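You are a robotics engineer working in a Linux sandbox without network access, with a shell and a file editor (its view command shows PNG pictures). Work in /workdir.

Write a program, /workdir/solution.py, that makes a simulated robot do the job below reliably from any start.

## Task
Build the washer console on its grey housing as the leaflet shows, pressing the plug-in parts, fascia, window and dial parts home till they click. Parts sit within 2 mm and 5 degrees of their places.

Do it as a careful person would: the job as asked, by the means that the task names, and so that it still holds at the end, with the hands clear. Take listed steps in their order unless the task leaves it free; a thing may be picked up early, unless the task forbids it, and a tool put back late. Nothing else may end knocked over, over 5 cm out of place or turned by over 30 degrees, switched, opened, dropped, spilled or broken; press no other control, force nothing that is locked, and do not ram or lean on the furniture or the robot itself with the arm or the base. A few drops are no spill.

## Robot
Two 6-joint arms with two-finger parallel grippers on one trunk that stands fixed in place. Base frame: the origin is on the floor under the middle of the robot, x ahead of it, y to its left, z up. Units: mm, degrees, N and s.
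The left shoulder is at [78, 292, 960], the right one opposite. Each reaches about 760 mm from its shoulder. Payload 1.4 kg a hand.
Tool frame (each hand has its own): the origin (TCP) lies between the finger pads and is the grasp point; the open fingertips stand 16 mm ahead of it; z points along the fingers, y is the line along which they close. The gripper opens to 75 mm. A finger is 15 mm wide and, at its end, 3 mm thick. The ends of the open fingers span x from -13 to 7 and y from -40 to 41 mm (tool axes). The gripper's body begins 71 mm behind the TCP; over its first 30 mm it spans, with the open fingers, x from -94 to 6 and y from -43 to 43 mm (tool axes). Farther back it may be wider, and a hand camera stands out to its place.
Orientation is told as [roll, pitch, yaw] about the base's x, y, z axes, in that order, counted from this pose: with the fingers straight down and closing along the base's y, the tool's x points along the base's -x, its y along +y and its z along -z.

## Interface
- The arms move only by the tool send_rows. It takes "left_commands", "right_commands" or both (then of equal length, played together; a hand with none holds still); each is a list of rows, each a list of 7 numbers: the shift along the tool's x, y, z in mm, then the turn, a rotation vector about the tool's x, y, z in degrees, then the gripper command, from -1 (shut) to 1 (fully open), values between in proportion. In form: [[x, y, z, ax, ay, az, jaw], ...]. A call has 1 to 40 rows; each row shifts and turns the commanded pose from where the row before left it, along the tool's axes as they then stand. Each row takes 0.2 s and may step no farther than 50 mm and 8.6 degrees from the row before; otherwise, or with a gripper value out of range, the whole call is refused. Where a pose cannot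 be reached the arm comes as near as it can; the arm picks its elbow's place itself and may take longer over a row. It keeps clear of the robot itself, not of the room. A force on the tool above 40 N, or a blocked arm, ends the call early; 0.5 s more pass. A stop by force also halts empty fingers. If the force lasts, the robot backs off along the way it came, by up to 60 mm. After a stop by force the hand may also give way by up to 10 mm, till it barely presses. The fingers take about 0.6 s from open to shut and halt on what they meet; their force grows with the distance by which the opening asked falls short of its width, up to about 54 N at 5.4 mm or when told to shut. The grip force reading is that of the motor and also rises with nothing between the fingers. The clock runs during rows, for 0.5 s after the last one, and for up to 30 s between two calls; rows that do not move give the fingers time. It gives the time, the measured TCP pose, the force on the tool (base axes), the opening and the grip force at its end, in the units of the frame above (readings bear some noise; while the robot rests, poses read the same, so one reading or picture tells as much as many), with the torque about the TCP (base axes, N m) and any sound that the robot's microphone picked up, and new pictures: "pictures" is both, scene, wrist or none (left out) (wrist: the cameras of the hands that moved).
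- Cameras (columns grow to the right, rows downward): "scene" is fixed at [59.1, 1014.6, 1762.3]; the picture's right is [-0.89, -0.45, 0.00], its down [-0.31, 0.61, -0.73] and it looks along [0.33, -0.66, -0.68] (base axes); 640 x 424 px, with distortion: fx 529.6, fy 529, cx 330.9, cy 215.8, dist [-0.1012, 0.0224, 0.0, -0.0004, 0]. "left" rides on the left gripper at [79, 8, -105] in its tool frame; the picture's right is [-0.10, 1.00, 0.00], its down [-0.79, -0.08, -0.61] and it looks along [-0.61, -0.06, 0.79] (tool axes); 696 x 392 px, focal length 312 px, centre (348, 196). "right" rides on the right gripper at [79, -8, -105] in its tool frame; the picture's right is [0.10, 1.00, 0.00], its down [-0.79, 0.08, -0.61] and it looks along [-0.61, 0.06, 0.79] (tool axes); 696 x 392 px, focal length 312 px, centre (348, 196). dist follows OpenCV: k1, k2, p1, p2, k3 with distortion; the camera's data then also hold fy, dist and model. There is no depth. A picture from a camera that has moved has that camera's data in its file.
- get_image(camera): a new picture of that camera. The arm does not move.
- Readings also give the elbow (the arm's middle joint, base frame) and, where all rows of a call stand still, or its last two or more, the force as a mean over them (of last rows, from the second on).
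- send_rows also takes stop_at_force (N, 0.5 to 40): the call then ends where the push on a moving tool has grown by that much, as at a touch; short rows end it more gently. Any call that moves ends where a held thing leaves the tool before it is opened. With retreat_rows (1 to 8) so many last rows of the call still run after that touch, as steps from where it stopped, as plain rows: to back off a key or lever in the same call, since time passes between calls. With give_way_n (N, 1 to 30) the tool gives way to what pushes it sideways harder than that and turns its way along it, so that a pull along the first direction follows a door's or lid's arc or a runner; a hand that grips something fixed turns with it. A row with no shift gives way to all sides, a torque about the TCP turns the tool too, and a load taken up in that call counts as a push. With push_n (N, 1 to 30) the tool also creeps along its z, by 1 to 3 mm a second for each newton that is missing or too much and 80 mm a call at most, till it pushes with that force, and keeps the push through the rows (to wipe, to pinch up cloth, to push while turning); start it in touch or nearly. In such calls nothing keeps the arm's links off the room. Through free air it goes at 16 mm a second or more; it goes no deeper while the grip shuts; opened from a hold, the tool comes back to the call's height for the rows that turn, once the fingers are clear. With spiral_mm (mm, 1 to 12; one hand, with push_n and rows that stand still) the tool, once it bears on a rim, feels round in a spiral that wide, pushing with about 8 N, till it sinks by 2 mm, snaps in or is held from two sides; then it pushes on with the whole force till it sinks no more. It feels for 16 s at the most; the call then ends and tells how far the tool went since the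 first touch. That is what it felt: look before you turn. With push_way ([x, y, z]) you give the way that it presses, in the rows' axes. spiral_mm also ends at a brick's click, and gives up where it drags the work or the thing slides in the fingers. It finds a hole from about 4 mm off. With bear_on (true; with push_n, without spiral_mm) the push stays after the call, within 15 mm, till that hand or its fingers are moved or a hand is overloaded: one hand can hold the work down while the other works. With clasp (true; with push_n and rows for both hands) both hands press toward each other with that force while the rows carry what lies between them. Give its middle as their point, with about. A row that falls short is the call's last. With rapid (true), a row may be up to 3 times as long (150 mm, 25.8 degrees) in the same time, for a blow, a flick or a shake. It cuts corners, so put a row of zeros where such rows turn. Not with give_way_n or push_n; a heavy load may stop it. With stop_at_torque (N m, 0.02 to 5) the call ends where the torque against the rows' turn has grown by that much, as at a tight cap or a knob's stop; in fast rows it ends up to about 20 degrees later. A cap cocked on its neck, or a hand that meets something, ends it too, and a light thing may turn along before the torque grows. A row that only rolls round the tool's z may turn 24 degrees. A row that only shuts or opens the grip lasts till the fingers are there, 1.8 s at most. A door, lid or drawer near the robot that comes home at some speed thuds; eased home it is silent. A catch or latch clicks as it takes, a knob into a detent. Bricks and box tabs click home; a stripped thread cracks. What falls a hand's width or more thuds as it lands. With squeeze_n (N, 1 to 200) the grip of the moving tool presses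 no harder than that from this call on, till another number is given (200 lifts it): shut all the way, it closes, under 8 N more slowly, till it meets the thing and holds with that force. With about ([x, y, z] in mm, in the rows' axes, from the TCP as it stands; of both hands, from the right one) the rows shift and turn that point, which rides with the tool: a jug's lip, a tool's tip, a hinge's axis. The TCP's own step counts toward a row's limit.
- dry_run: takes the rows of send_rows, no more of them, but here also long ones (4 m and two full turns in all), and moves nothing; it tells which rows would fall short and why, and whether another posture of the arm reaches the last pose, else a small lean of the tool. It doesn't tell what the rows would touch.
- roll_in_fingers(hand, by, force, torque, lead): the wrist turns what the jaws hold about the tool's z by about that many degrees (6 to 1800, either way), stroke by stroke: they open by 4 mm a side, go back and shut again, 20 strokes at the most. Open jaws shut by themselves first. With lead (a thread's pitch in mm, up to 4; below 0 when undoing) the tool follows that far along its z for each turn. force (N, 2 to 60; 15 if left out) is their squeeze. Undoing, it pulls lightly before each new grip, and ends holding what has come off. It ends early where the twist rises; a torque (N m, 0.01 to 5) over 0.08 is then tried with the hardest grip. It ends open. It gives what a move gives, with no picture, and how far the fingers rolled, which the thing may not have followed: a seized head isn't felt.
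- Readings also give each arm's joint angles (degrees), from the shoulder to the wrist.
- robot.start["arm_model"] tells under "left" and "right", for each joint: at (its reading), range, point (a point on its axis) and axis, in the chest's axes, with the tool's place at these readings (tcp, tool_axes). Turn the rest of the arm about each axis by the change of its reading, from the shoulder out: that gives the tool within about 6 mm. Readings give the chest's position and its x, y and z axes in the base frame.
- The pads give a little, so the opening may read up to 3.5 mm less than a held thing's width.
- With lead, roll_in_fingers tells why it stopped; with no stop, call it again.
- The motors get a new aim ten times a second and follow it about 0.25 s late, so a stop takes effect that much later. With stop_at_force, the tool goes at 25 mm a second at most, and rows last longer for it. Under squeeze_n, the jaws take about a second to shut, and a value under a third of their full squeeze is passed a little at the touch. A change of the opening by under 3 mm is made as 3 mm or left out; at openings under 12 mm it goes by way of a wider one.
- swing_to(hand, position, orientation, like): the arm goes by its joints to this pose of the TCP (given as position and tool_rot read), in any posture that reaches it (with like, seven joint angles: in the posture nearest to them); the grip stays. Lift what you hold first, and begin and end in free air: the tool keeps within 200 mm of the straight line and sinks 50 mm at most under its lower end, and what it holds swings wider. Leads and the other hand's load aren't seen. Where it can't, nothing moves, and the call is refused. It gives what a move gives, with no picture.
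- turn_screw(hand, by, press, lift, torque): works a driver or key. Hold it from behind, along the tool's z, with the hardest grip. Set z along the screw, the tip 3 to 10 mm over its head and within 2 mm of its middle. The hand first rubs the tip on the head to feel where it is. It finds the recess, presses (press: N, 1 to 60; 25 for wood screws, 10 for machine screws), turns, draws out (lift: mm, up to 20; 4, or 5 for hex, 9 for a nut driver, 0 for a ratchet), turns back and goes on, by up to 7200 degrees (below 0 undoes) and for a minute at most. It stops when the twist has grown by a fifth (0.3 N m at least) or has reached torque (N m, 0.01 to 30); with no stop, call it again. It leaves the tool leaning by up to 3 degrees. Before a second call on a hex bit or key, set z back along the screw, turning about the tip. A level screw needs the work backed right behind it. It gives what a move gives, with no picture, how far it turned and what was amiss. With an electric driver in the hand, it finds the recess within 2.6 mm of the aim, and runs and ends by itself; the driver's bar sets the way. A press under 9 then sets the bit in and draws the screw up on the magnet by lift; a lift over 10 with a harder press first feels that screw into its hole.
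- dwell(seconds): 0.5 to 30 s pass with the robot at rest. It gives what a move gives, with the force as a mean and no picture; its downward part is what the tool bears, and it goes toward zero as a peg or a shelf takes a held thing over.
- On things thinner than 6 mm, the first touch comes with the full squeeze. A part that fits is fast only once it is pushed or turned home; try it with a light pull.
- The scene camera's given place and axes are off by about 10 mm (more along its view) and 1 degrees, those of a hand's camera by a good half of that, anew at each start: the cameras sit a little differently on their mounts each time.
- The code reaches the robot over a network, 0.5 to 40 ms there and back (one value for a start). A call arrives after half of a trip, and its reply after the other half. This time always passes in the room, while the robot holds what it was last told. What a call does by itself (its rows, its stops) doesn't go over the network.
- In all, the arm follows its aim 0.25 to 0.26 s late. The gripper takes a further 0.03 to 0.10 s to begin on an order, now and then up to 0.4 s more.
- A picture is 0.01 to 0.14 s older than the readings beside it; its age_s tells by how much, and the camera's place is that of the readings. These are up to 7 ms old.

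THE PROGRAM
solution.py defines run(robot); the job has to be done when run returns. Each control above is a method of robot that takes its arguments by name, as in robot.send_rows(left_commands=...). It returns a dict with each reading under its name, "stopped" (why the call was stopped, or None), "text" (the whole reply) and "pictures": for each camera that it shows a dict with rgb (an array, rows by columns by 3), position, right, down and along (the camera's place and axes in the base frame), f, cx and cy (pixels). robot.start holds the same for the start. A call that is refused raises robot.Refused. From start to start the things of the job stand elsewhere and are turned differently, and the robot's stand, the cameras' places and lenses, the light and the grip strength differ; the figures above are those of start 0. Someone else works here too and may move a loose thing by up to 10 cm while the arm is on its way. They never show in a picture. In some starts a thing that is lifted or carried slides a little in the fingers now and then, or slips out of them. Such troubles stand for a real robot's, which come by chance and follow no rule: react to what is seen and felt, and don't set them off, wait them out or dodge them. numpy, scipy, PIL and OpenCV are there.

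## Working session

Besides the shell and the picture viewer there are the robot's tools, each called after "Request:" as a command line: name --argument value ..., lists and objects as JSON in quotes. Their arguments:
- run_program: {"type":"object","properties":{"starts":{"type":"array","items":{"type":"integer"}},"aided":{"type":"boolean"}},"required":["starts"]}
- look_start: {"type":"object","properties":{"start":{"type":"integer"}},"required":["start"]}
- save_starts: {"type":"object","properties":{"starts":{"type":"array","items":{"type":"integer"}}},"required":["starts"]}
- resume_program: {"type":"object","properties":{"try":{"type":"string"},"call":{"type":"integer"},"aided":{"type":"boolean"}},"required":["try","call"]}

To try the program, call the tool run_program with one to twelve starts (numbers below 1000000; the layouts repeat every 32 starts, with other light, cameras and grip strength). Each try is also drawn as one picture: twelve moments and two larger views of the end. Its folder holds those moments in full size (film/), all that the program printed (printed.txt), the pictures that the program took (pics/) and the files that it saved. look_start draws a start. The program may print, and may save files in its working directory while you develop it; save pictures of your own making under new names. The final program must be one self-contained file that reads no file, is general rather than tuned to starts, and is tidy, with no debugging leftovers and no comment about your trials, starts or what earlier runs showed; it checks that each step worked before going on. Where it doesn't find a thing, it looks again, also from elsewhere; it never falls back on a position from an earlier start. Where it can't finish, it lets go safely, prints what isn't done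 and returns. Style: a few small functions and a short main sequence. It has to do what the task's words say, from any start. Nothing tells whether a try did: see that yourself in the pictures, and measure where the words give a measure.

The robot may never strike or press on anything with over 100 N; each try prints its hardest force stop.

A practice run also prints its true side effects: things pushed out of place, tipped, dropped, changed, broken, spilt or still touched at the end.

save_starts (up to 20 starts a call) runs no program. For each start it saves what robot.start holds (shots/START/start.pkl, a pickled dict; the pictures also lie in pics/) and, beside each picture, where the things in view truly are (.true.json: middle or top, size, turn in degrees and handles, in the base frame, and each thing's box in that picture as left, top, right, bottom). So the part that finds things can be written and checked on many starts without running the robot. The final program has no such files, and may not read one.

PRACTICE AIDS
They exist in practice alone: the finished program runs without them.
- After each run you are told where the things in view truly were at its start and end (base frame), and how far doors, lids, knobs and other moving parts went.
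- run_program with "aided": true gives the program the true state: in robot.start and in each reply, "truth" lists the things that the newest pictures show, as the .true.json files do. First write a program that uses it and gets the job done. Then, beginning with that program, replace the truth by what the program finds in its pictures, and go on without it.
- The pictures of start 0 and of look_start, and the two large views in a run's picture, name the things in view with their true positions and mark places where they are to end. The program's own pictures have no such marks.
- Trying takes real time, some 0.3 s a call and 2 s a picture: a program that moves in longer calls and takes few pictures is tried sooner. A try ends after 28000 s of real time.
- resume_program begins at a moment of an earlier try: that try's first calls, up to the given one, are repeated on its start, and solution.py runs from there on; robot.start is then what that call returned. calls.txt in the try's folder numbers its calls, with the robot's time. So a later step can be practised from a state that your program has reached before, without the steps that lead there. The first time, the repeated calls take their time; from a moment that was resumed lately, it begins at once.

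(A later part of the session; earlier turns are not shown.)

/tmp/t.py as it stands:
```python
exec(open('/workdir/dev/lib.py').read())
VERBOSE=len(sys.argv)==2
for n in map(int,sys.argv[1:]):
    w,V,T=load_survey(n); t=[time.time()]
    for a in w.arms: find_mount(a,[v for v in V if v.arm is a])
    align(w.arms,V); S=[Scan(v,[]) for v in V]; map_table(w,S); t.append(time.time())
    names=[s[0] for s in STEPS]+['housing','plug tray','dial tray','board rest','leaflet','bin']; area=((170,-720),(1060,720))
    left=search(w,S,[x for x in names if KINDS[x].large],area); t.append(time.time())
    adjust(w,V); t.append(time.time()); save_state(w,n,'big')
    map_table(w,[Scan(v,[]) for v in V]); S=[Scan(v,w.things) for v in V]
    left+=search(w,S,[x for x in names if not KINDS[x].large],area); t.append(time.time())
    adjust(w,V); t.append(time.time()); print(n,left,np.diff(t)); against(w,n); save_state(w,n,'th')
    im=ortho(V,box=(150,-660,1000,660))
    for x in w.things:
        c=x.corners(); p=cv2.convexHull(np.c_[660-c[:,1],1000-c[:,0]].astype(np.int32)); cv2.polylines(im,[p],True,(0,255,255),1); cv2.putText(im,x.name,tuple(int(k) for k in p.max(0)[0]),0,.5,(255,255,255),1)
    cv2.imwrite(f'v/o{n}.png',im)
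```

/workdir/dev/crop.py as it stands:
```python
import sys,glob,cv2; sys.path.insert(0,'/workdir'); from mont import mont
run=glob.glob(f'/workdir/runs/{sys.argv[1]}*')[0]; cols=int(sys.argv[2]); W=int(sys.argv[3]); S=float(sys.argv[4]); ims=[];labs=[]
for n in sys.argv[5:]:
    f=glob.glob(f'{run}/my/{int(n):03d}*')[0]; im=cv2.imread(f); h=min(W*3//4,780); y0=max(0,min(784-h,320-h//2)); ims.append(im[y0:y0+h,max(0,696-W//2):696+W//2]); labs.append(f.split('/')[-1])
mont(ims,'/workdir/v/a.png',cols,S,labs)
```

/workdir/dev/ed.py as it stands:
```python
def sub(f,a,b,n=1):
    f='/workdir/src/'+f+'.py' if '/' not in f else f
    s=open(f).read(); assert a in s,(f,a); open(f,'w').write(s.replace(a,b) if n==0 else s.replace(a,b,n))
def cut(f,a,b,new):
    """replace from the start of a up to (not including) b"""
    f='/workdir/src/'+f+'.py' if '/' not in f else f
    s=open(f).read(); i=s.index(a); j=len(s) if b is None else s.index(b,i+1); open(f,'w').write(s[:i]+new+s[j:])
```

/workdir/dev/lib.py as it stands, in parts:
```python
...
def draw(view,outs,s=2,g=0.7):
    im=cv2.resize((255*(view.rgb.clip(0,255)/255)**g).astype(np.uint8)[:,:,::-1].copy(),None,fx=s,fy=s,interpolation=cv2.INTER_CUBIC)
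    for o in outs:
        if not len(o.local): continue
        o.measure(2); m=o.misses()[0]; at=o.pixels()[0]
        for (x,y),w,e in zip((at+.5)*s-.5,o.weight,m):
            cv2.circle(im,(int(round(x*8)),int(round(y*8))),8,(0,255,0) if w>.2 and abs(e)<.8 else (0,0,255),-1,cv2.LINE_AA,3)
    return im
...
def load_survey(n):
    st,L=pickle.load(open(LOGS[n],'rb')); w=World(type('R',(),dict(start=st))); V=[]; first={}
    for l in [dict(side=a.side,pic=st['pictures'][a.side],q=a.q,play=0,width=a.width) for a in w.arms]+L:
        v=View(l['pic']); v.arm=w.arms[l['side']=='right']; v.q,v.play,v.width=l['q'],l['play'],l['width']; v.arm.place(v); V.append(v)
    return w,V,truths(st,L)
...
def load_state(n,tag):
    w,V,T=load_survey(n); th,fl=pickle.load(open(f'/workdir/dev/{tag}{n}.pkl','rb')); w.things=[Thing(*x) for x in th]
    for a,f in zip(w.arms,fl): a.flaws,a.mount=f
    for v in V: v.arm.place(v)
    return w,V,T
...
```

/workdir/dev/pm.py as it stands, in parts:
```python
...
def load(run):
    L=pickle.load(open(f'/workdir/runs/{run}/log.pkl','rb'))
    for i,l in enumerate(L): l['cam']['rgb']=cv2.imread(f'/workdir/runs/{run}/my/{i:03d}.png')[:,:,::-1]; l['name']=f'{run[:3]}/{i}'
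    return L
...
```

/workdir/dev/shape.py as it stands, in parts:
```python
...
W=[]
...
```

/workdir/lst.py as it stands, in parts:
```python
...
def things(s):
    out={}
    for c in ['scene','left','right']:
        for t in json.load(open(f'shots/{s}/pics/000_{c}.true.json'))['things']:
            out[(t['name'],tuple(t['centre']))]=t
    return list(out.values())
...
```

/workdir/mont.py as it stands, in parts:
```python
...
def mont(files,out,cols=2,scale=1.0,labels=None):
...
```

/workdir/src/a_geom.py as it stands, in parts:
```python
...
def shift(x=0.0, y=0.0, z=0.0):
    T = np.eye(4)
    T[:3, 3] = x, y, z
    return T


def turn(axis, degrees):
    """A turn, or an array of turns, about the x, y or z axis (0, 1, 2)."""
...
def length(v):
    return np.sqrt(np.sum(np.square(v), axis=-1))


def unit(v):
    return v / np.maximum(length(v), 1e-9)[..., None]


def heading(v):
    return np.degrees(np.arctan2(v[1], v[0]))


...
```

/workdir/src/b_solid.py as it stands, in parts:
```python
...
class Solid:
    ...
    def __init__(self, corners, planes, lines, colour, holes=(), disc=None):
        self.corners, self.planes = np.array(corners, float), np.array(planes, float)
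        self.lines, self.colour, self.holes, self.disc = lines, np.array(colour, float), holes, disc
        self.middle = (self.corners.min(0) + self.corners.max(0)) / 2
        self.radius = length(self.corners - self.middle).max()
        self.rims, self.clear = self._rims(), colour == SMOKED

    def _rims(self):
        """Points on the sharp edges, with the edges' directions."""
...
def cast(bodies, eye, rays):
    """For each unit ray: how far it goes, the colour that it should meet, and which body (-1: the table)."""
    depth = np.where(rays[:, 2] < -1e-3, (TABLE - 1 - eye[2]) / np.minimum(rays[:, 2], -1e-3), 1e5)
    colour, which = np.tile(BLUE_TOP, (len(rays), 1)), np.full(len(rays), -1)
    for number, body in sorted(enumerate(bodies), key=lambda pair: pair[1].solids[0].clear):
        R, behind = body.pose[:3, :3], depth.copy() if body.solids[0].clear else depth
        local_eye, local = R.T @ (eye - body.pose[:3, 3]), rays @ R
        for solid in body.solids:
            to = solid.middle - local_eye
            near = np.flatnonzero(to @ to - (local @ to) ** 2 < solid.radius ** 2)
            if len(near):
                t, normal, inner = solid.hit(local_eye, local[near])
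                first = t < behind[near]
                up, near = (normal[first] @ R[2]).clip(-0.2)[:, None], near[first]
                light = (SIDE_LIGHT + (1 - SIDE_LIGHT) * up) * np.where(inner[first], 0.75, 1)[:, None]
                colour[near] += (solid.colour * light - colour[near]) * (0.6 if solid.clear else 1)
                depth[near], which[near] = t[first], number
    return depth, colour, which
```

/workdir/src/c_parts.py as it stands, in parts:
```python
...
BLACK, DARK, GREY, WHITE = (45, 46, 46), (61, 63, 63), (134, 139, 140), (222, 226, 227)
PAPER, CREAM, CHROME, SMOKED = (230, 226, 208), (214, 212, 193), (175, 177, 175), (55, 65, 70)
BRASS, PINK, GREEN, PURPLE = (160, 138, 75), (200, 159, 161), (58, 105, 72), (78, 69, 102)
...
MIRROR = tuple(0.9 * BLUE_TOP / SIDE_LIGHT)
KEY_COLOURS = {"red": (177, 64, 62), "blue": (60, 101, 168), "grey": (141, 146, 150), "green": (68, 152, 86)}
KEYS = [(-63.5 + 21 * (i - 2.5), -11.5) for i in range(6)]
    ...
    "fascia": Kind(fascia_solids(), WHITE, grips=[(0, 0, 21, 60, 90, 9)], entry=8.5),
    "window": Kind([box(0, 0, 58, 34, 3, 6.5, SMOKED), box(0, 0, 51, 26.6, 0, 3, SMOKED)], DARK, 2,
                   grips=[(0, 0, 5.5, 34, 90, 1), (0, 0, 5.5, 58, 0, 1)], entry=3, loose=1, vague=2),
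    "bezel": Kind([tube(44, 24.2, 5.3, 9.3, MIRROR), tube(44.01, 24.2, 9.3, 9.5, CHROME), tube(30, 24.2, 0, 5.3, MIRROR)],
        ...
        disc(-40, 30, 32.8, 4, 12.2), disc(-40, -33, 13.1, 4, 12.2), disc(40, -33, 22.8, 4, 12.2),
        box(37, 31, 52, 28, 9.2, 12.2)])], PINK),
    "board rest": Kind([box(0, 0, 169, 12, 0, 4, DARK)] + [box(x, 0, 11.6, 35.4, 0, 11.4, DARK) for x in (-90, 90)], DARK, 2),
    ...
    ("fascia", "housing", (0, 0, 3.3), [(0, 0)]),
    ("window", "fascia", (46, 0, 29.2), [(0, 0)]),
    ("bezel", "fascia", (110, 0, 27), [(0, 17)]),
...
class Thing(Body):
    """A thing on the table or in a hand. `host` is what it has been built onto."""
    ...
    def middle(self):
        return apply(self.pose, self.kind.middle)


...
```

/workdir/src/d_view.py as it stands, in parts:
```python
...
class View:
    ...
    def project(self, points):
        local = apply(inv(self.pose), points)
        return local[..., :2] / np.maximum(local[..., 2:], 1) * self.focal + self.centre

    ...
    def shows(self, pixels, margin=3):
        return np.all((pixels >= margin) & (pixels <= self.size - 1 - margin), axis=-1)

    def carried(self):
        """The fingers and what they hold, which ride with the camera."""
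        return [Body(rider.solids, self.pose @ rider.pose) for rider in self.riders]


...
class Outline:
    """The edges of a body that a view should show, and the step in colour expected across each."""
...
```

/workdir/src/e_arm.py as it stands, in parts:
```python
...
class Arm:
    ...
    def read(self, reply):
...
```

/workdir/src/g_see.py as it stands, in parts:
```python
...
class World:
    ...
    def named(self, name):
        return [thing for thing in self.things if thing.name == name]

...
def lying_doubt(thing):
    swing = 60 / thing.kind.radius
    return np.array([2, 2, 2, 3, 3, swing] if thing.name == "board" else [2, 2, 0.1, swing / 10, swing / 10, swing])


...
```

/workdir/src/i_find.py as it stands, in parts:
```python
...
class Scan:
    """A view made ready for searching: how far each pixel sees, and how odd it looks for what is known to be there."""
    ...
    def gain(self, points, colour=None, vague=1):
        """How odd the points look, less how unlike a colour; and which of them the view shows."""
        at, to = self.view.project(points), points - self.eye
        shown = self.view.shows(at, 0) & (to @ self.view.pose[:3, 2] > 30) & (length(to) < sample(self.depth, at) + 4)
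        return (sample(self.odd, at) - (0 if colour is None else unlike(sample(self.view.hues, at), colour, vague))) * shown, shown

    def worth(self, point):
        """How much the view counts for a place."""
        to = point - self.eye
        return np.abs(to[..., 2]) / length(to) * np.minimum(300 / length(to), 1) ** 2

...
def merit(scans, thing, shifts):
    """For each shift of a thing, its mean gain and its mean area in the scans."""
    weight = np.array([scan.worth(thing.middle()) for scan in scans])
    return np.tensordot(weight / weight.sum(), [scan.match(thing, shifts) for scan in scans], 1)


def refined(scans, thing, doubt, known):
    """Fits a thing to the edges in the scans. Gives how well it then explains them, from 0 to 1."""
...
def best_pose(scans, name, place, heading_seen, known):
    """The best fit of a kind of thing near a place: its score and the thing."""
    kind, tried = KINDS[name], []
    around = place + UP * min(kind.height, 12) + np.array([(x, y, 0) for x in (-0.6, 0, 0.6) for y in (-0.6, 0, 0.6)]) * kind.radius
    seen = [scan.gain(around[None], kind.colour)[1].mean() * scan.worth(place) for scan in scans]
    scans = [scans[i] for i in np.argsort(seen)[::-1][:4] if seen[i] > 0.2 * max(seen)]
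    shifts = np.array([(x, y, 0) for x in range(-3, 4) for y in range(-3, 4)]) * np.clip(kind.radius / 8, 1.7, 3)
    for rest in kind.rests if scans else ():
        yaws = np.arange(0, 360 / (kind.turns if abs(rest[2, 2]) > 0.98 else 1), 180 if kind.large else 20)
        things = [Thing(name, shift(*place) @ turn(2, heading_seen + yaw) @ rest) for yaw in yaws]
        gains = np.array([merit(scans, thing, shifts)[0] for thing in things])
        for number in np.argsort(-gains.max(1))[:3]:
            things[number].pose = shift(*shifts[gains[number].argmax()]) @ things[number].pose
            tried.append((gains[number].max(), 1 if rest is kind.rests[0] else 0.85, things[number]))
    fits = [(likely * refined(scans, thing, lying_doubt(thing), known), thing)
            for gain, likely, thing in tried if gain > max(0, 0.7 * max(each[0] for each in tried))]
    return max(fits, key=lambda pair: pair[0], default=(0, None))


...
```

View /workdir/v/a.png

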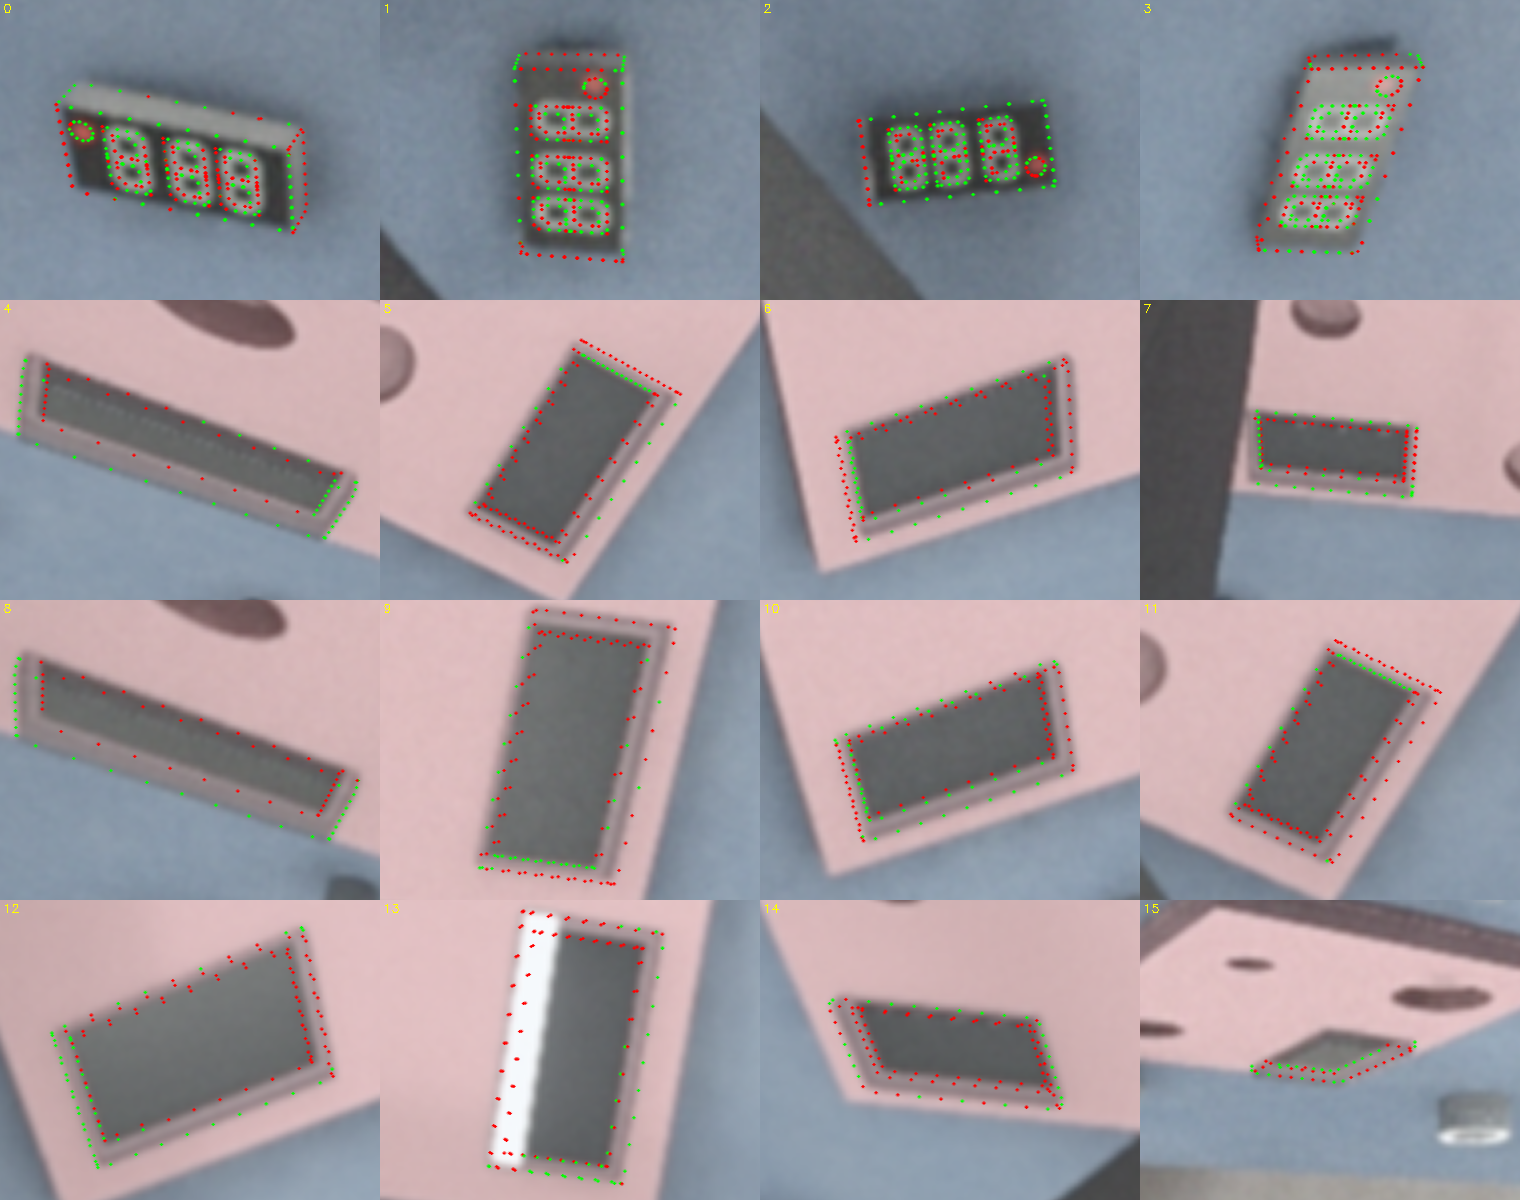

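```bash
cd /workdir; cat dev/shape.py; python3 - <<'E'
import json,glob
seen={}
for f in glob.glob('/workdir/shots/*/pics/*.true.json'):
    for t in json.load(open(f)) if isinstance(json.load(open(f)),list) else json.load(open(f)).get('things',[]):
        if t.get('tilt',0)<1 : seen.setdefault(t['name'],t)
for k,t in seen.items(): print(k,{a:b for a,b in t.items() if a in('size','foot_top_z')})
E
```

```text
exec(open('/workdir/dev/lib.py').read())
MOD={
'grey key':(lambda d,h:[disc(0,0,d,0,h,KEY_COLOURS['grey'])],[13.8,29.5]),
'red key':(lambda d,h:[disc(0,0,d,0,h,KEY_COLOURS['red'])],[13.8,29.5]),
'rotor':(lambda d0,d1,d2,d3,z0,z1,z2,z3:[disc(0,0,a,b,c,PURPLE) for a,b,c in ((d0,z0,z1),(d1,0,z0),(d2,z1,z2),(d3,z2,z3))],[25,11,14,9,5.5,16.8,33.5,43]),
'knob':(lambda d,h,i,z:[disc(0,0,d,0,h,WHITE,[disc(0,0,i,z,h)])],[33.6,18,22,14]),
'cap':(lambda d,z,h,i:[disc(0,0,d,z,h,NAVY),disc(0,0,i,0,z,NAVY)],[29,3.8,7.8,21]),
'bezel':(lambda d,i,z,h,s:[tube(d,i,z,h,CHROME),tube(s,i,0,z,CHROME)],[44,24.5,5.3,9.4,30]),
'light ring':(lambda d,i,h:[tube(d,i,0,h,TEAL)],[41,25.6,21.6]),
'buzzer':(lambda d,z,h,p:[disc(0,0,d,z,h,SLATE),disc(0,0,p,0,z,BRASS)],[13.8,5.5,15.3,6.6]),
'relay':(lambda l,w,z,h,a,b:[box(0,0,l,w,z,h,ORANGE),box(0,0,a,b,0,z,BRASS)],[19,14.4,5.5,19.6,11,5.5]),
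'capacitor':(lambda l,w,z,h,a,b:[box(0,0,l,w,z,h,YELLOW),box(0,0,a,b,0,z,BRASS)],[18,10.4,5.5,19.6,12,3.6]),
'window':(lambda l,w,z,h,a,b:[box(0,0,l,w,z,h,SMOKED),box(0,0,a,b,0,z,SMOKED)],[58,34,3,6.5,51,26.6]),
'board rest':(lambda l,w,h,x,a,b,c:[box(0,0,l,w,0,h,DARK)]+[box(s*x,0,a,b,0,c,DARK) for s in(-1,1)],[172,14,4,93,14,36,12]),
'leaflet':(lambda a,b,c:[wedge(a,b,c,PAPER)],[425,302,263]),
'bin':(lambda a,b,c:[box(0,0,a,b,0,c,BLACK)],[240,146,130]),
}
W=[]
for n in eval(os.environ.get("N","3,0,5,7,8,12,18,31")):
    w,V,T=load_state(n,'gt'); good=[x for x in w.things if not x.kind.rough]
    for r in ((3,2),(2,2)):
        fit([o for v in V for o in outlines_in(v,good)],[Free([v],np.array([.6,.6,.6,.15,.15,.15]),v.pose) for v in V]+[Free([x],np.array([1,1,.1,1,1,5 if not x.kind.large else .1])*[1,1,1,*[1 if x.name=='rotor' else .1]*2,1],shift(*x.middle())) for x in good],r)
    W.append((n,w,V))
for name in sys.argv[1].split(','):
    f,p=MOD[name]; p=np.array(p,float); p0=p.copy()
    for reach in (3,3,2,2,2,2) if not KINDS[name].rough else (12,12,8,8,5,4,3):
        H=np.eye(len(p))/(4 if not KINDS[name].rough else 400); g=H@(p-p0); ms=[]; tl=[]
        for n,w,V in W:
            for x in w.named(name):
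                x.solids=f(*p); low=lambda S:Body(S,x.pose).corners()[:,2].min()
                floor=749.2 if name=='window' else 740
                x.pose=raised(x.pose,floor-low(x.solids))
                O=[Outline(v,x,[y for y in w.things if y is not x and length(y.middle()-x.middle())<y.kind.radius+x.kind.radius+50]) for v in V if in_sight(v,x,450 if not x.kind.rough else 700)]; O=[o for o in O if len(o.local)>3]
                sig=np.array([2,2,.01,*[3 if name=='rotor' else .1]*2,5]); fit(O,[Free([x],sig,shift(*x.middle()))],(reach,reach)); tl.append(angle(x.pose[:3,2],UP))
                A=np.diag(np.r_[sig**-2.,np.zeros(len(p))]); b=np.zeros(6+len(p)); var=[f(*(p+e*1e-3)) for e in np.eye(len(p))]
                for o in O:
                    miss,pts,gr=o.misses(); eye=apply(inv(x.pose),o.view.pose[:3,3]); E=lambda S:np.vstack([s.edges(eye) for s in S]); base=E(x.solids)
                    idx=np.abs(base[None]-np.c_[o.local,o.along][:,None]).sum(2).argmin(1); J=[gr,np.radians(np.cross(pts-x.middle(),gr))]
                    for S in var:
                        e=E(S); J.append(np.sum(((e-base)[idx,:3]@x.pose[:3,:3].T-UP*(low(S)-low(x.solids)))*gr,1)[:,None]*1e3 if e.shape==base.shape else 0*miss[:,None])
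                    J=np.hstack(J); wt=o.weight/(1+(miss/(reach/2.5))**2)**2/.49; A+=J.T@(J*wt[:,None]); b+=J.T@(wt*miss); ms.append(o.support())
                K=A[6:,:6]@np.linalg.inv(A[:6,:6]); H+=A[6:,6:]-K@A[:6,6:]; g+=b[6:]-K@b[:6]
        p-=np.linalg.solve(H,g)
    print(name,p0,'->',p,'sd',np.diag(np.linalg.inv(H))**.5,'support',np.mean(ms).round(2),np.round(tl) if name=='rotor' else '',flush=True)
console housing {'size': [294.0, 60.0, 18.0], 'foot_top_z': [740.0, 758.0]}
circuit board {'size': [281.0, 47.0, 22.0], 'foot_top_z': [752.0, 774.0]}
key frame {'size': [147.0, 22.0, 12.0], 'foot_top_z': [740.0, 752.0]}
red push key {'size': [14.0, 14.0, 30.0], 'foot_top_z': [740.0, 770.0]}
blue push key {'size': [14.0, 14.0, 30.0], 'foot_top_z': [740.0, 770.0]}
grey push key {'size': [14.0, 14.0, 30.0], 'foot_top_z': [740.0, 770.0]}
green push key {'size': [14.0, 14.0, 30.0], 'foot_top_z': [740.0, 770.0]}
light ring {'size': [42.0, 40.0, 22.0], 'foot_top_z': [740.0, 762.0]}
console fascia {'size': [294.0, 60.0, 33.0], 'foot_top_z': [740.0, 773.0]}
buzzer {'size': [14.0, 14.0, 16.0], 'foot_top_z': [740.0, 756.0]}
```

```bash
cd /workdir; export OMP_NUM_THREADS=1 OPENBLAS_NUM_THREADS=1; cat > /tmp/e.py <<'E'
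exec(open('/workdir/dev/ed.py').read())
sub('b_solid','self.rims, self.clear = self._rims(), colour == SMOKED','self.rims, self.clear = self._rims(), SEE_THROUGH.get(colour, 0)')
sub('b_solid','* (0.6 if solid.clear else 1)','* (1 - solid.clear)')
sub('c_parts','CHROME, SMOKED = (230, 226, 208), (214, 212, 193), (175, 177, 175), (55, 65, 70)','CHROME, SMOKED, HAZY = (230, 226, 208), (214, 212, 193), (175, 177, 175), (62, 78, 78), (60, 62, 66)')
sub('c_parts','KEY_COLOURS = {','SEE_THROUGH = {SMOKED: 0.25, HAZY: 0.72}\nKEY_COLOURS = {')
sub('c_parts','[box(0, 0, 58, 34, 3, 6.5, SMOKED), box(0, 0, 51, 26.6, 0, 3, SMOKED)]','[box(0, 0, 58, 34, 3, 6.5, HAZY), box(0, 0, 51, 26.6, 0, 6.5, SMOKED)]')
sub('dev/shape.py',"'window':(lambda l,w,z,h,a,b:[box(0,0,l,w,z,h,SMOKED),box(0,0,a,b,0,z,SMOKED)],[58,34,3,6.5,51,26.6]),","'window':(lambda l,w,z,h,a,b,c:[box(0,0,l,w,z,h,HAZY),box(0,0,a,b,0,c,SMOKED)],[58,34,3,6,51,26.6,5]),")
sub('i_find','180 if kind.large else 20)','180 if kind.large else 10 if kind.radius > 25 else 20)')
E
python3 /tmp/e.py; python3 dev/shape.py window; ls runs/028*/my | tail -30; grep -n -i -E "window|checkpoint" runs/028*/printed.txt | tail -20
```

```text
window [58.  34.   3.   6.  51.  26.6  5. ] -> [58.   34.59  8.06  8.1  53.33 29.11  2.2 ] sd [2.   0.07 0.09 0.09 0.08 0.22 0.16] support 0.66 
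040_599.jpg
041_601.jpg
042_610.jpg
043_614.jpg
044_616.jpg
045_622.jpg
046_626.jpg
047_629.jpg
048_631.jpg
049_643.jpg
050_647.jpg
051_650.jpg
052_656.jpg
053_659.jpg
054_662.jpg
055_664.jpg
056_676.jpg
057_680.jpg
058_682.jpg
059_688.jpg
060_691.jpg
061_693.jpg
062_698.jpg
063_702.jpg
064_704.jpg
065_709.jpg
066_712.jpg
067_714.jpg
068_716.jpg
069_728.jpg
95:CHECKPOINT hover green key 540
99:CHECKPOINT in 542
105:CHECKPOINT done green key 546
121:CHECKPOINT hover fascia 565
125:CHECKPOINT in 567
139:CHECKPOINT done fascia 579
140:MOVE window right 34 True leans 0.0 0.0 [407.24 -43.28 774.8 ]
158:CHECKPOINT hover window 599
162:CHECKPOINT in 601
174:CHECKPOINT done window 610
191:CHECKPOINT hover bezel 629
195:CHECKPOINT in 631
209:CHECKPOINT done bezel 643
227:CHECKPOINT hover knob 662
231:CHECKPOINT in 664
245:CHECKPOINT done knob 676
265:CHECKPOINT stood 698
280:CHECKPOINT hover cap 714
284:CHECKPOINT in 716
299:CHECKPOINT done cap 728
```

```bash
cd /workdir; cat > /tmp/c.py <<'E'
exec(open('/workdir/dev/lib.py').read())
seen={}
for n in (0,3,5,7,8,12,18,31):
    w,V,T=load_survey(n)
    for t in T:
        if t['tilt']<2: seen.setdefault(t['name'],[]).append((t['size'],t['foot_top_z']))
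for k,v in seen.items(): print(k,v[:2])
print([t for t in T if 'window' in t['name']])
E
python3 /tmp/c.py; python3 dev/crop.py 028 3 640 0.8 38 39 40 41 42 43 44 45 46
```

```text
console housing [([294.0, 60.0, 18.0], [740.0, 758.0]), ([294.0, 60.0, 18.0], [740.0, 758.0])]
circuit board [([281.0, 47.0, 22.0], [752.0, 774.0]), ([281.0, 47.0, 22.0], [752.0, 774.0])]
key frame [([147.0, 22.0, 12.0], [740.0, 752.0]), ([147.0, 22.0, 12.0], [740.0, 752.0])]
red push key [([14.0, 14.0, 30.0], [740.0, 770.0]), ([14.0, 14.0, 30.0], [740.0, 770.0])]
blue push key [([14.0, 14.0, 30.0], [740.0, 770.0]), ([14.0, 14.0, 30.0], [740.0, 770.0])]
grey push key [([14.0, 14.0, 30.0], [740.0, 770.0]), ([14.0, 14.0, 30.0], [740.0, 770.0])]
green push key [([14.0, 14.0, 30.0], [740.0, 770.0]), ([14.0, 14.0, 30.0], [740.0, 770.0])]
light ring [([42.0, 40.0, 22.0], [740.0, 762.0]), ([42.0, 40.0, 22.0], [740.0, 762.0])]
console fascia [([294.0, 60.0, 33.0], [740.0, 773.0]), ([294.0, 60.0, 33.0], [740.0, 773.0])]
buzzer [([14.0, 14.0, 16.0], [740.0, 756.0]), ([14.0, 14.0, 16.0], [740.0, 756.0])]
[]
```

View /workdir/v/a.png

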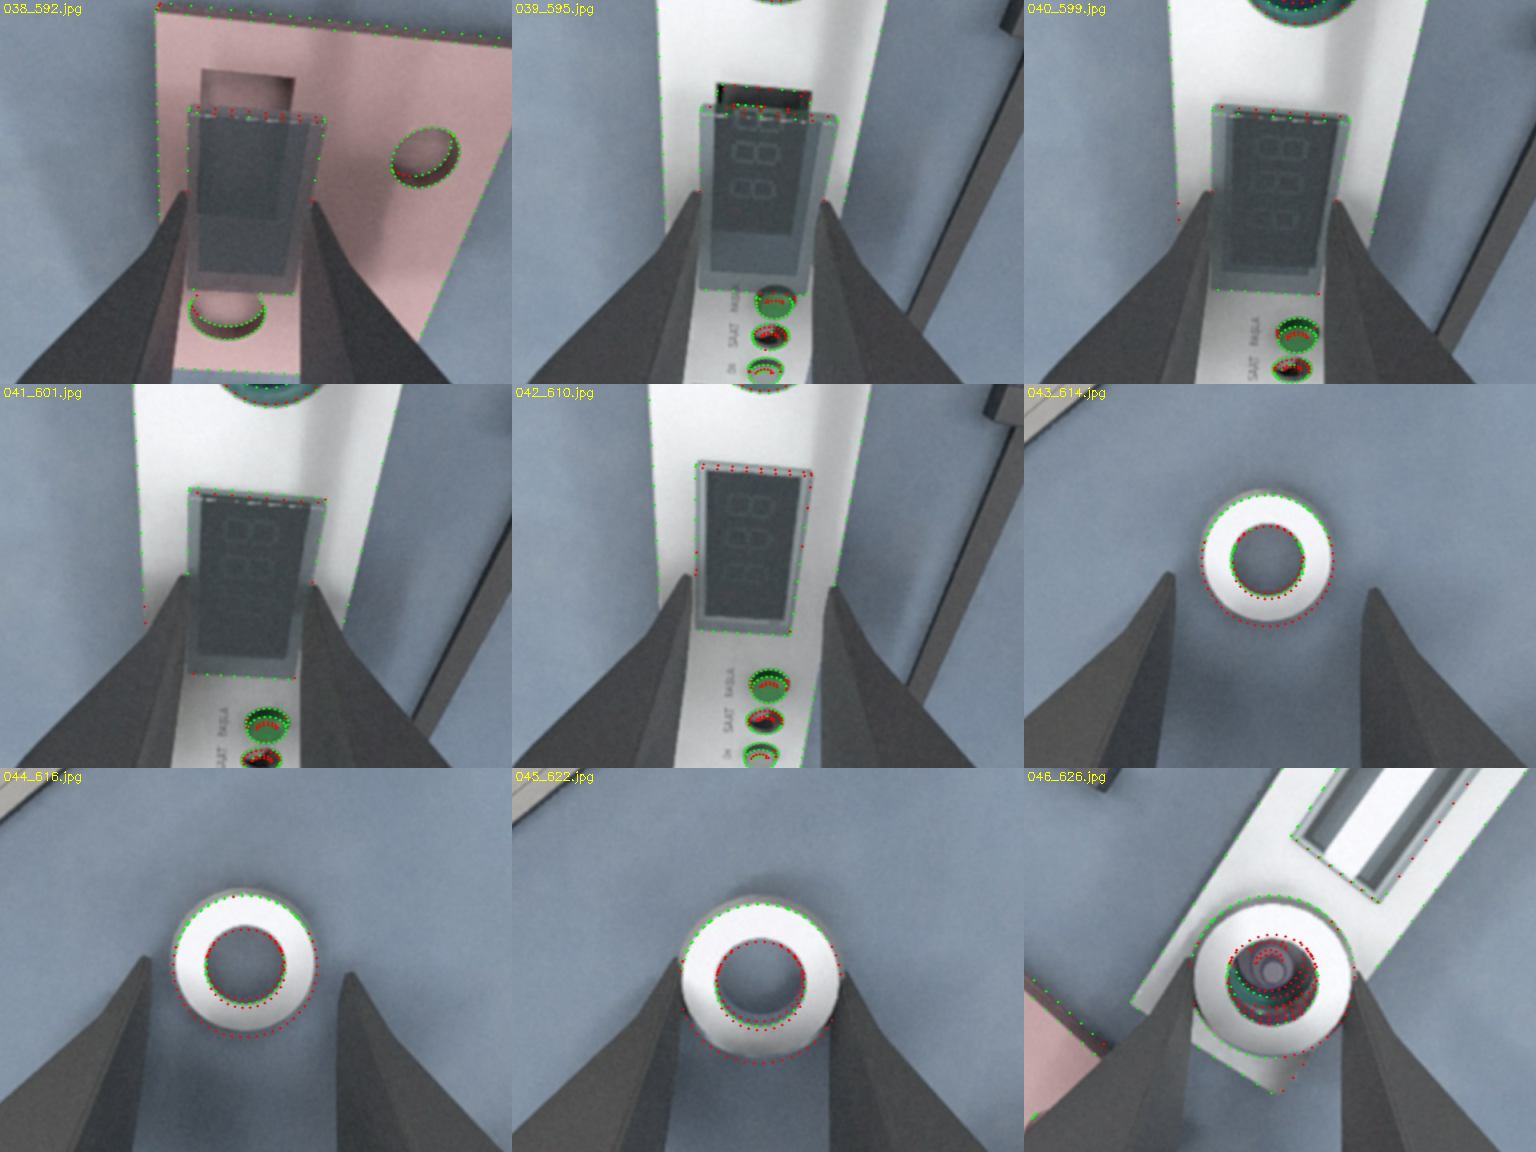

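```bash
cd /workdir; grep -rhoE "\('(display window|dial bezel|programme grip|centre cap|selector rotor|time display)[^)]*\)" runs/*/printed.txt | sort | uniq -c | sort -rn | head -20; grep -rh -A8 -E '"name": "(display window|dial bezel|centre cap)"' shots/*/pics/*.true.json | head -40; ls runs/029*; python3 - <<'E'
import json,glob
seen={}
for f in glob.glob('/workdir/runs/*/pics/*.true.json')+glob.glob('/workdir/shots/*/pics/*.true.json'):
    d=json.load(open(f))
    for t in d if isinstance(d,list) else d.get('things',[]):
        seen.setdefault(t['name'],set()).add((tuple(t['size']),tuple(t.get('foot_top_z',())),t.get('tilt')))
for k,v in seen.items(): print(k,len(v),sorted(v,key=lambda x:x[2])[:2])
E
```

```text
      3 ('time display', [407.0, -45.0, 765.0], -89.0, 0, [757.0, 773.0])
      3 ('display window', [406.0, -42.0, 782.0], -89.0, 0, [777.0, 786.0])
      3 ('display window', [371.0, -296.0, 754.0], -102.0, 0, [750.0, 759.0])
      1 ('time display', [409.0, -45.0, 770.0], -89.0, 2, [761.0, 778.0])
      1 ('time display', [407.0, -44.0, 766.0], -90.0, 1, [757.0, 774.0])
      1 ('time display', [407.0, -44.0, 764.0], -90.0, 1, [756.0, 772.0])
      1 ('time display', [407.0, -44.0, 764.0], -90.0, 0, [756.0, 772.0])
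      1 ('selector rotor', [410.0, -109.0, 776.0], 131.0, 2, [754.0, 799.0])
      1 ('selector rotor', [409.0, -109.0, 772.0], 132.0, 0, [751.0, 794.0])
      1 ('selector rotor', [408.0, -109.0, 772.0], 132.0, 1, [750.0, 794.0])
calls.txt
cp_521.pkl
cp_524.pkl
cp_529.pkl
cp_554.pkl
cp_557.pkl
cp_562.pkl
cp_586.pkl
cp_589.pkl
cp_601.pkl
cp_631.pkl
cp_634.pkl
cp_644.pkl
film
film.png
my
pics
printed.txt
solution.py
console housing 1 [((294.0, 60.0, 18.0), (740.0, 758.0), 0)]
circuit board 5 [((281.0, 47.0, 22.0), (752.0, 774.0), 0), ((281.0, 47.0, 22.0), (740.0, 762.0), 0)]
key frame 1 [((147.0, 22.0, 12.0), (740.0, 752.0), 0)]
red push key 1 [((14.0, 14.0, 30.0), (740.0, 770.0), 0)]
blue push key 1 [((14.0, 14.0, 30.0), (740.0, 770.0), 0)]
grey push key 1 [((14.0, 14.0, 30.0), (740.0, 770.0), 0)]
green push key 1 [((14.0, 14.0, 30.0), (740.0, 770.0), 0)]
light ring 1 [((42.0, 40.0, 22.0), (740.0, 762.0), 0)]
console fascia 1 [((294.0, 60.0, 33.0), (740.0, 773.0), 0)]
relay 2 [((19.0, 15.0, 20.0), (740.0, 755.0), 90), ((19.0, 15.0, 20.0), (740.0, 763.0), 122)]
film capacitor 1 [((18.0, 11.0, 20.0), (740.0, 751.0), 90)]
buzzer 2 [((14.0, 14.0, 16.0), (740.0, 756.0), 0), ((14.0, 14.0, 16.0), (740.0, 756.0), 180)]
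time display 2 [((50.0, 24.0, 16.0), (734.0, 757.0), 22), ((50.0, 24.0, 16.0), (740.0, 764.0), 90)]
selector rotor 1 [((25.0, 25.0, 44.0), (732.0, 769.0), 108)]
```

```bash
cd /workdir; grep -E "truth|PRESS|#" runs/028*/printed.txt | sed -n '/fascia/,$p' | cut -c1-260; grep -rhE "holder" runs/*/printed.txt | head -3 | cut -c1-300
```

```text
   truth [('console fascia', [408.0, 3.0, 769.0], -89.0, 1, [751.0, 786.0])]
PRESS False
   truth [('console fascia', [406.0, 2.0, 763.0], -89.0, 0, [747.0, 780.0])]
   truth [('console fascia', [406.0, 2.0, 762.0], -89.0, 0, [745.0, 779.0])]
   truth []
   # 604 send_rows {'heard': 'snap'}
PRESS True
   truth []
   truth []
   truth []
PRESS False
   truth []
   truth []
   truth []
PRESS False
   truth []
   truth []
   truth [('film capacitor', [419.0, 56.0, 760.0], 91.0, 0, [751.0, 770.0])]
   # 722 send_rows {'heard': 'snap, snap'}
PRESS True
   truth [('film capacitor', [419.0, 56.0, 761.0], 91.0, 1, [751.0, 771.0])]
   truth [('film capacitor', [419.0, 56.0, 761.0], 91.0, 1, [751.0, 771.0])]
```

```bash
cd /workdir; export OMP_NUM_THREADS=1 OPENBLAS_NUM_THREADS=1; cat > /tmp/e.py <<'E'
exec(open('/workdir/dev/ed.py').read())
sub('dev/shape.py',"'window':(lambda l,w,z,h,a,b,c:[box(0,0,l,w,z,h,HAZY),box(0,0,a,b,0,c,SMOKED)],[58,34,3,6,51,26.6,5]),","'window':(lambda l,w,z,h,a,b:[box(0,0,l,w,z,h,HAZY),box(0,0,a,b,0,z,SMOKED)],[57.7,34,4.5,9,51,27]),")
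sub('dev/shape.py','749.2','750')
sub('dev/shape.py',"for name in sys.argv[1]","""ims=[]
for name in sys.argv[1]""")
open('/workdir/dev/shape.py','a').write('''
for n,w,V in W[3:7]:
    t=w.named(name)[0]
    vs=sorted([v for v in V if v.shows(v.project(t.middle()),30) and cast(v.carried(),v.pose[:3,3],unit(t.middle()-v.pose[:3,3])[None])[2][0]<0],key=lambda v:length(t.middle()-v.pose[:3,3]))[:4]
    for v in vs:
        im=draw(v,[Outline(v,t,[x for x in w.things if x is not t])],s=4); c=(v.project(t.middle())*4).astype(int); im=cv2.copyMakeBorder(im,200,200,200,200,0); ims.append(im[c[1]+50:c[1]+350,c[0]+10:c[0]+390])
mont(ims,'v/a.png',4,1)
''')
sub('c_parts','box(37, 31, 52, 28, 9.2, 12.2)','box(37, 31, 52, 28, 10, 12.2)')
E
python3 /tmp/e.py; python3 dev/shape.py window
```

```text
window [57.7 34.   4.5  9.  51.  27. ] -> [57.88 32.64  2.12  7.92 52.92 28.22] sd [0.07 0.1  0.09 0.1  0.06 0.13] support 0.66 
```

View /workdir/v/a.png

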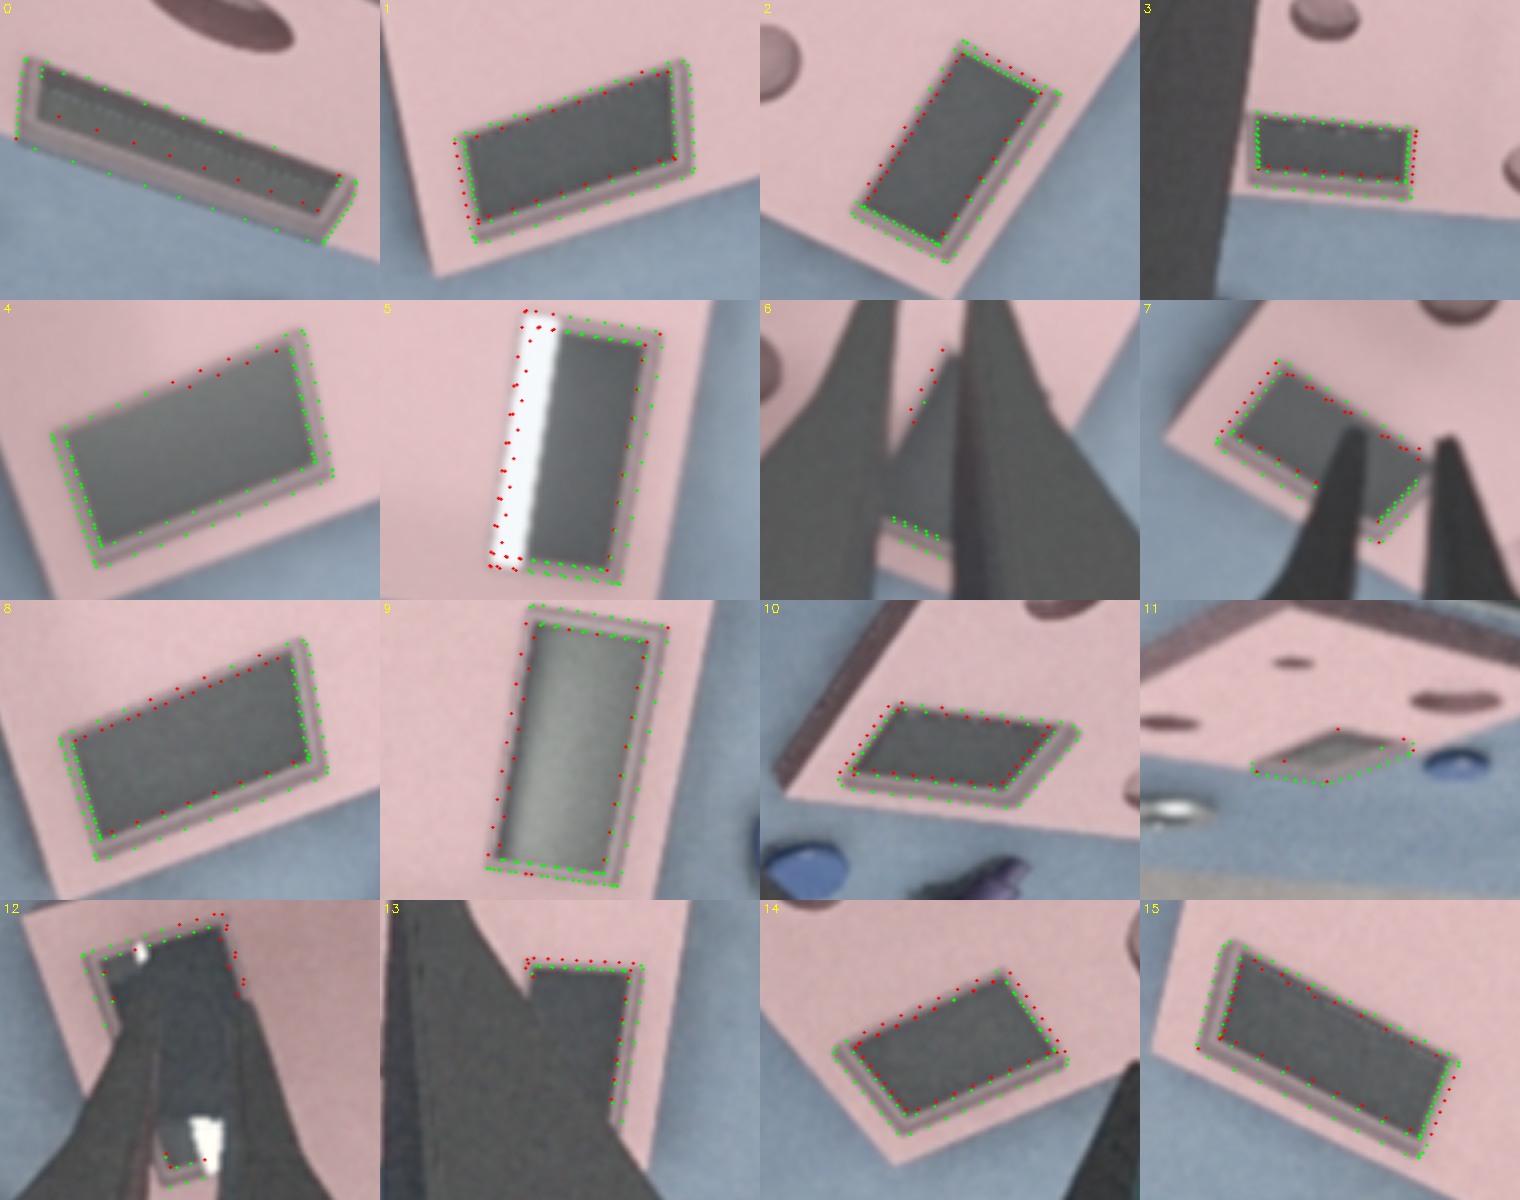

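```bash
cd /workdir; export OMP_NUM_THREADS=1 OPENBLAS_NUM_THREADS=1; cat > /tmp/e.py <<'E'
exec(open('/workdir/dev/ed.py').read())
sub('c_parts','[box(0, 0, 58, 34, 3, 6.5, HAZY), box(0, 0, 51, 26.6, 0, 6.5, SMOKED)]','[box(0, 0, 57.8, 33.2, 3.6, 8.3, HAZY), box(0, 0, 52.3, 27.6, 0, 3.6, SMOKED)]')
sub('c_parts','grips=[(0, 0, 5.5, 34, 90, 1), (0, 0, 5.5, 58, 0, 1)], entry=3, loose=1','grips=[(0, 0, 6, 34, 90, 2), (0, 0, 6, 58, 0, 2)], entry=4, loose=1.5')
sub('c_parts','(46, 0, 29.2)','(46, 0, 28.6)')
E
python3 /tmp/e.py; (python3 /tmp/t.py 3 7 12 18 > /tmp/a.txt 2>&1 & python3 /tmp/t.py 0 5 8 31 > /tmp/b.txt 2>&1; wait); cat /tmp/a.txt /tmp/b.txt
```

```text
3 [] [ 4.26 24.09  4.25 36.64  7.03]
   ; | low: ; [('board rest', 0.26), ('rotor', 0.35), ('cap', 0.29), ('bezel', 0.37), ('window', 0.32)]
7 [] [ 4.4  26.29  3.75 39.32  6.05]
   ; | low: ; [('window', 0.28)]
12 ['display'] [ 3.97 23.03  3.5  59.81  5.83]
   ; MISSING display ; | low: ; [('window', 0.33)]
18 ['board rest'] [ 3.7  22.96  4.2  34.9   6.62]
   ; | low: ; [('rotor', 0.35), ('window', 0.27), ('buzzer', 0.31)]
0 ['board rest'] [ 4.16 23.14  3.85 32.02  5.79]
   ; capacitor [ 5.06  1.9  -0.07] 180 0 ; | low: ; [('window', 0.3)]
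5 ['board rest'] [ 4.17 25.03  4.46 34.72  6.38]
   ; | low: ; [('fascia', 0.26), ('board', 0.33), ('buzzer', 0.38), ('cap', 0.36), ('window', 0.33)]
8 ['board rest'] [ 3.63 25.12  4.2  31.79  5.46]
   ; bin [-2.86 36.55 -0.02] 0 3 ; | low: ; [('board', 0.37), ('rotor', 0.34), ('window', 0.26)]
31 ['board rest'] [ 3.34 25.39  4.15 31.82  6.64]
   ; | low: ; [('fascia', 0.37), ('board', 0.35), ('grey key', 0.38), ('display', 0.36), ('window', 0.3)]
```

```bash
cd /workdir; export OMP_NUM_THREADS=1 OPENBLAS_NUM_THREADS=1; cat > /tmp/c.py <<'E'
exec(open('/workdir/dev/lib.py').read())
for n in (0,3,5,7,8,12,18,31):
    w,V,T=load_state(n,'gt'); t=w.named('display')[0]; print(n,t.middle(),t.pose[2,:3],np.degrees(np.arctan2(t.pose[2,1],t.pose[2,2])),[(x['tilt']) for x in T if x['kind']=='display'])
w,V,T=load_state(12,'gt'); t=w.named('display')[0]; w.things.remove(t); S=[Scan(v,w.things) for v in V]
S=sorted(S,key=lambda s:-s.gain(t.middle()[None,None]+8*UP)[1].mean()*s.worth(t.middle()))[:4]
print(refined(S,t,lying_doubt(t),w.things),t.dbg,t.middle())
for rest in t.kind.rests:
  print([round(merit(S,Thing('display',shift(*t.middle()[:2],740)@turn(2,heading(t.pose[:3,0])+y)@rest),np.zeros((1,3)))[0,0]) for y in (0,180)])
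E
python3 /tmp/c.py
```

```text
0 [429.42 361.6  745.59] [-0.01  0.39  0.92] 22.869009201766215 [22]
3 [559.63 149.03 745.87] [-0.01  0.39  0.92] 23.04308286557329 [22]
5 [448.12 345.39 745.82] [-0.    0.38  0.93] 22.04216848310619 [22]
7 [652.12 354.05 745.86] [0.01 0.38 0.93] 22.29560947607015 [22]
8 [385.68 459.48 745.82] [-0.01  0.38  0.93] 22.188611877417944 [22]
12 [354.09 399.5  745.62] [0.   0.38 0.93] 22.20151408191545 [22]
18 [534.59  58.2  745.38] [-0.    0.39  0.92] 22.79046503401874 [22]
31 [540.97 169.41 751.57] [-0. -1. -0.] -90.13883590562588 [90]
0.5224106392980847 (np.float64(0.8460223879246309), 0.5679643610797603) [354.08 399.82 745.44]
[981, 837]
[594, 756]
[551, 466]
[510, 545]
[818, 821]
```

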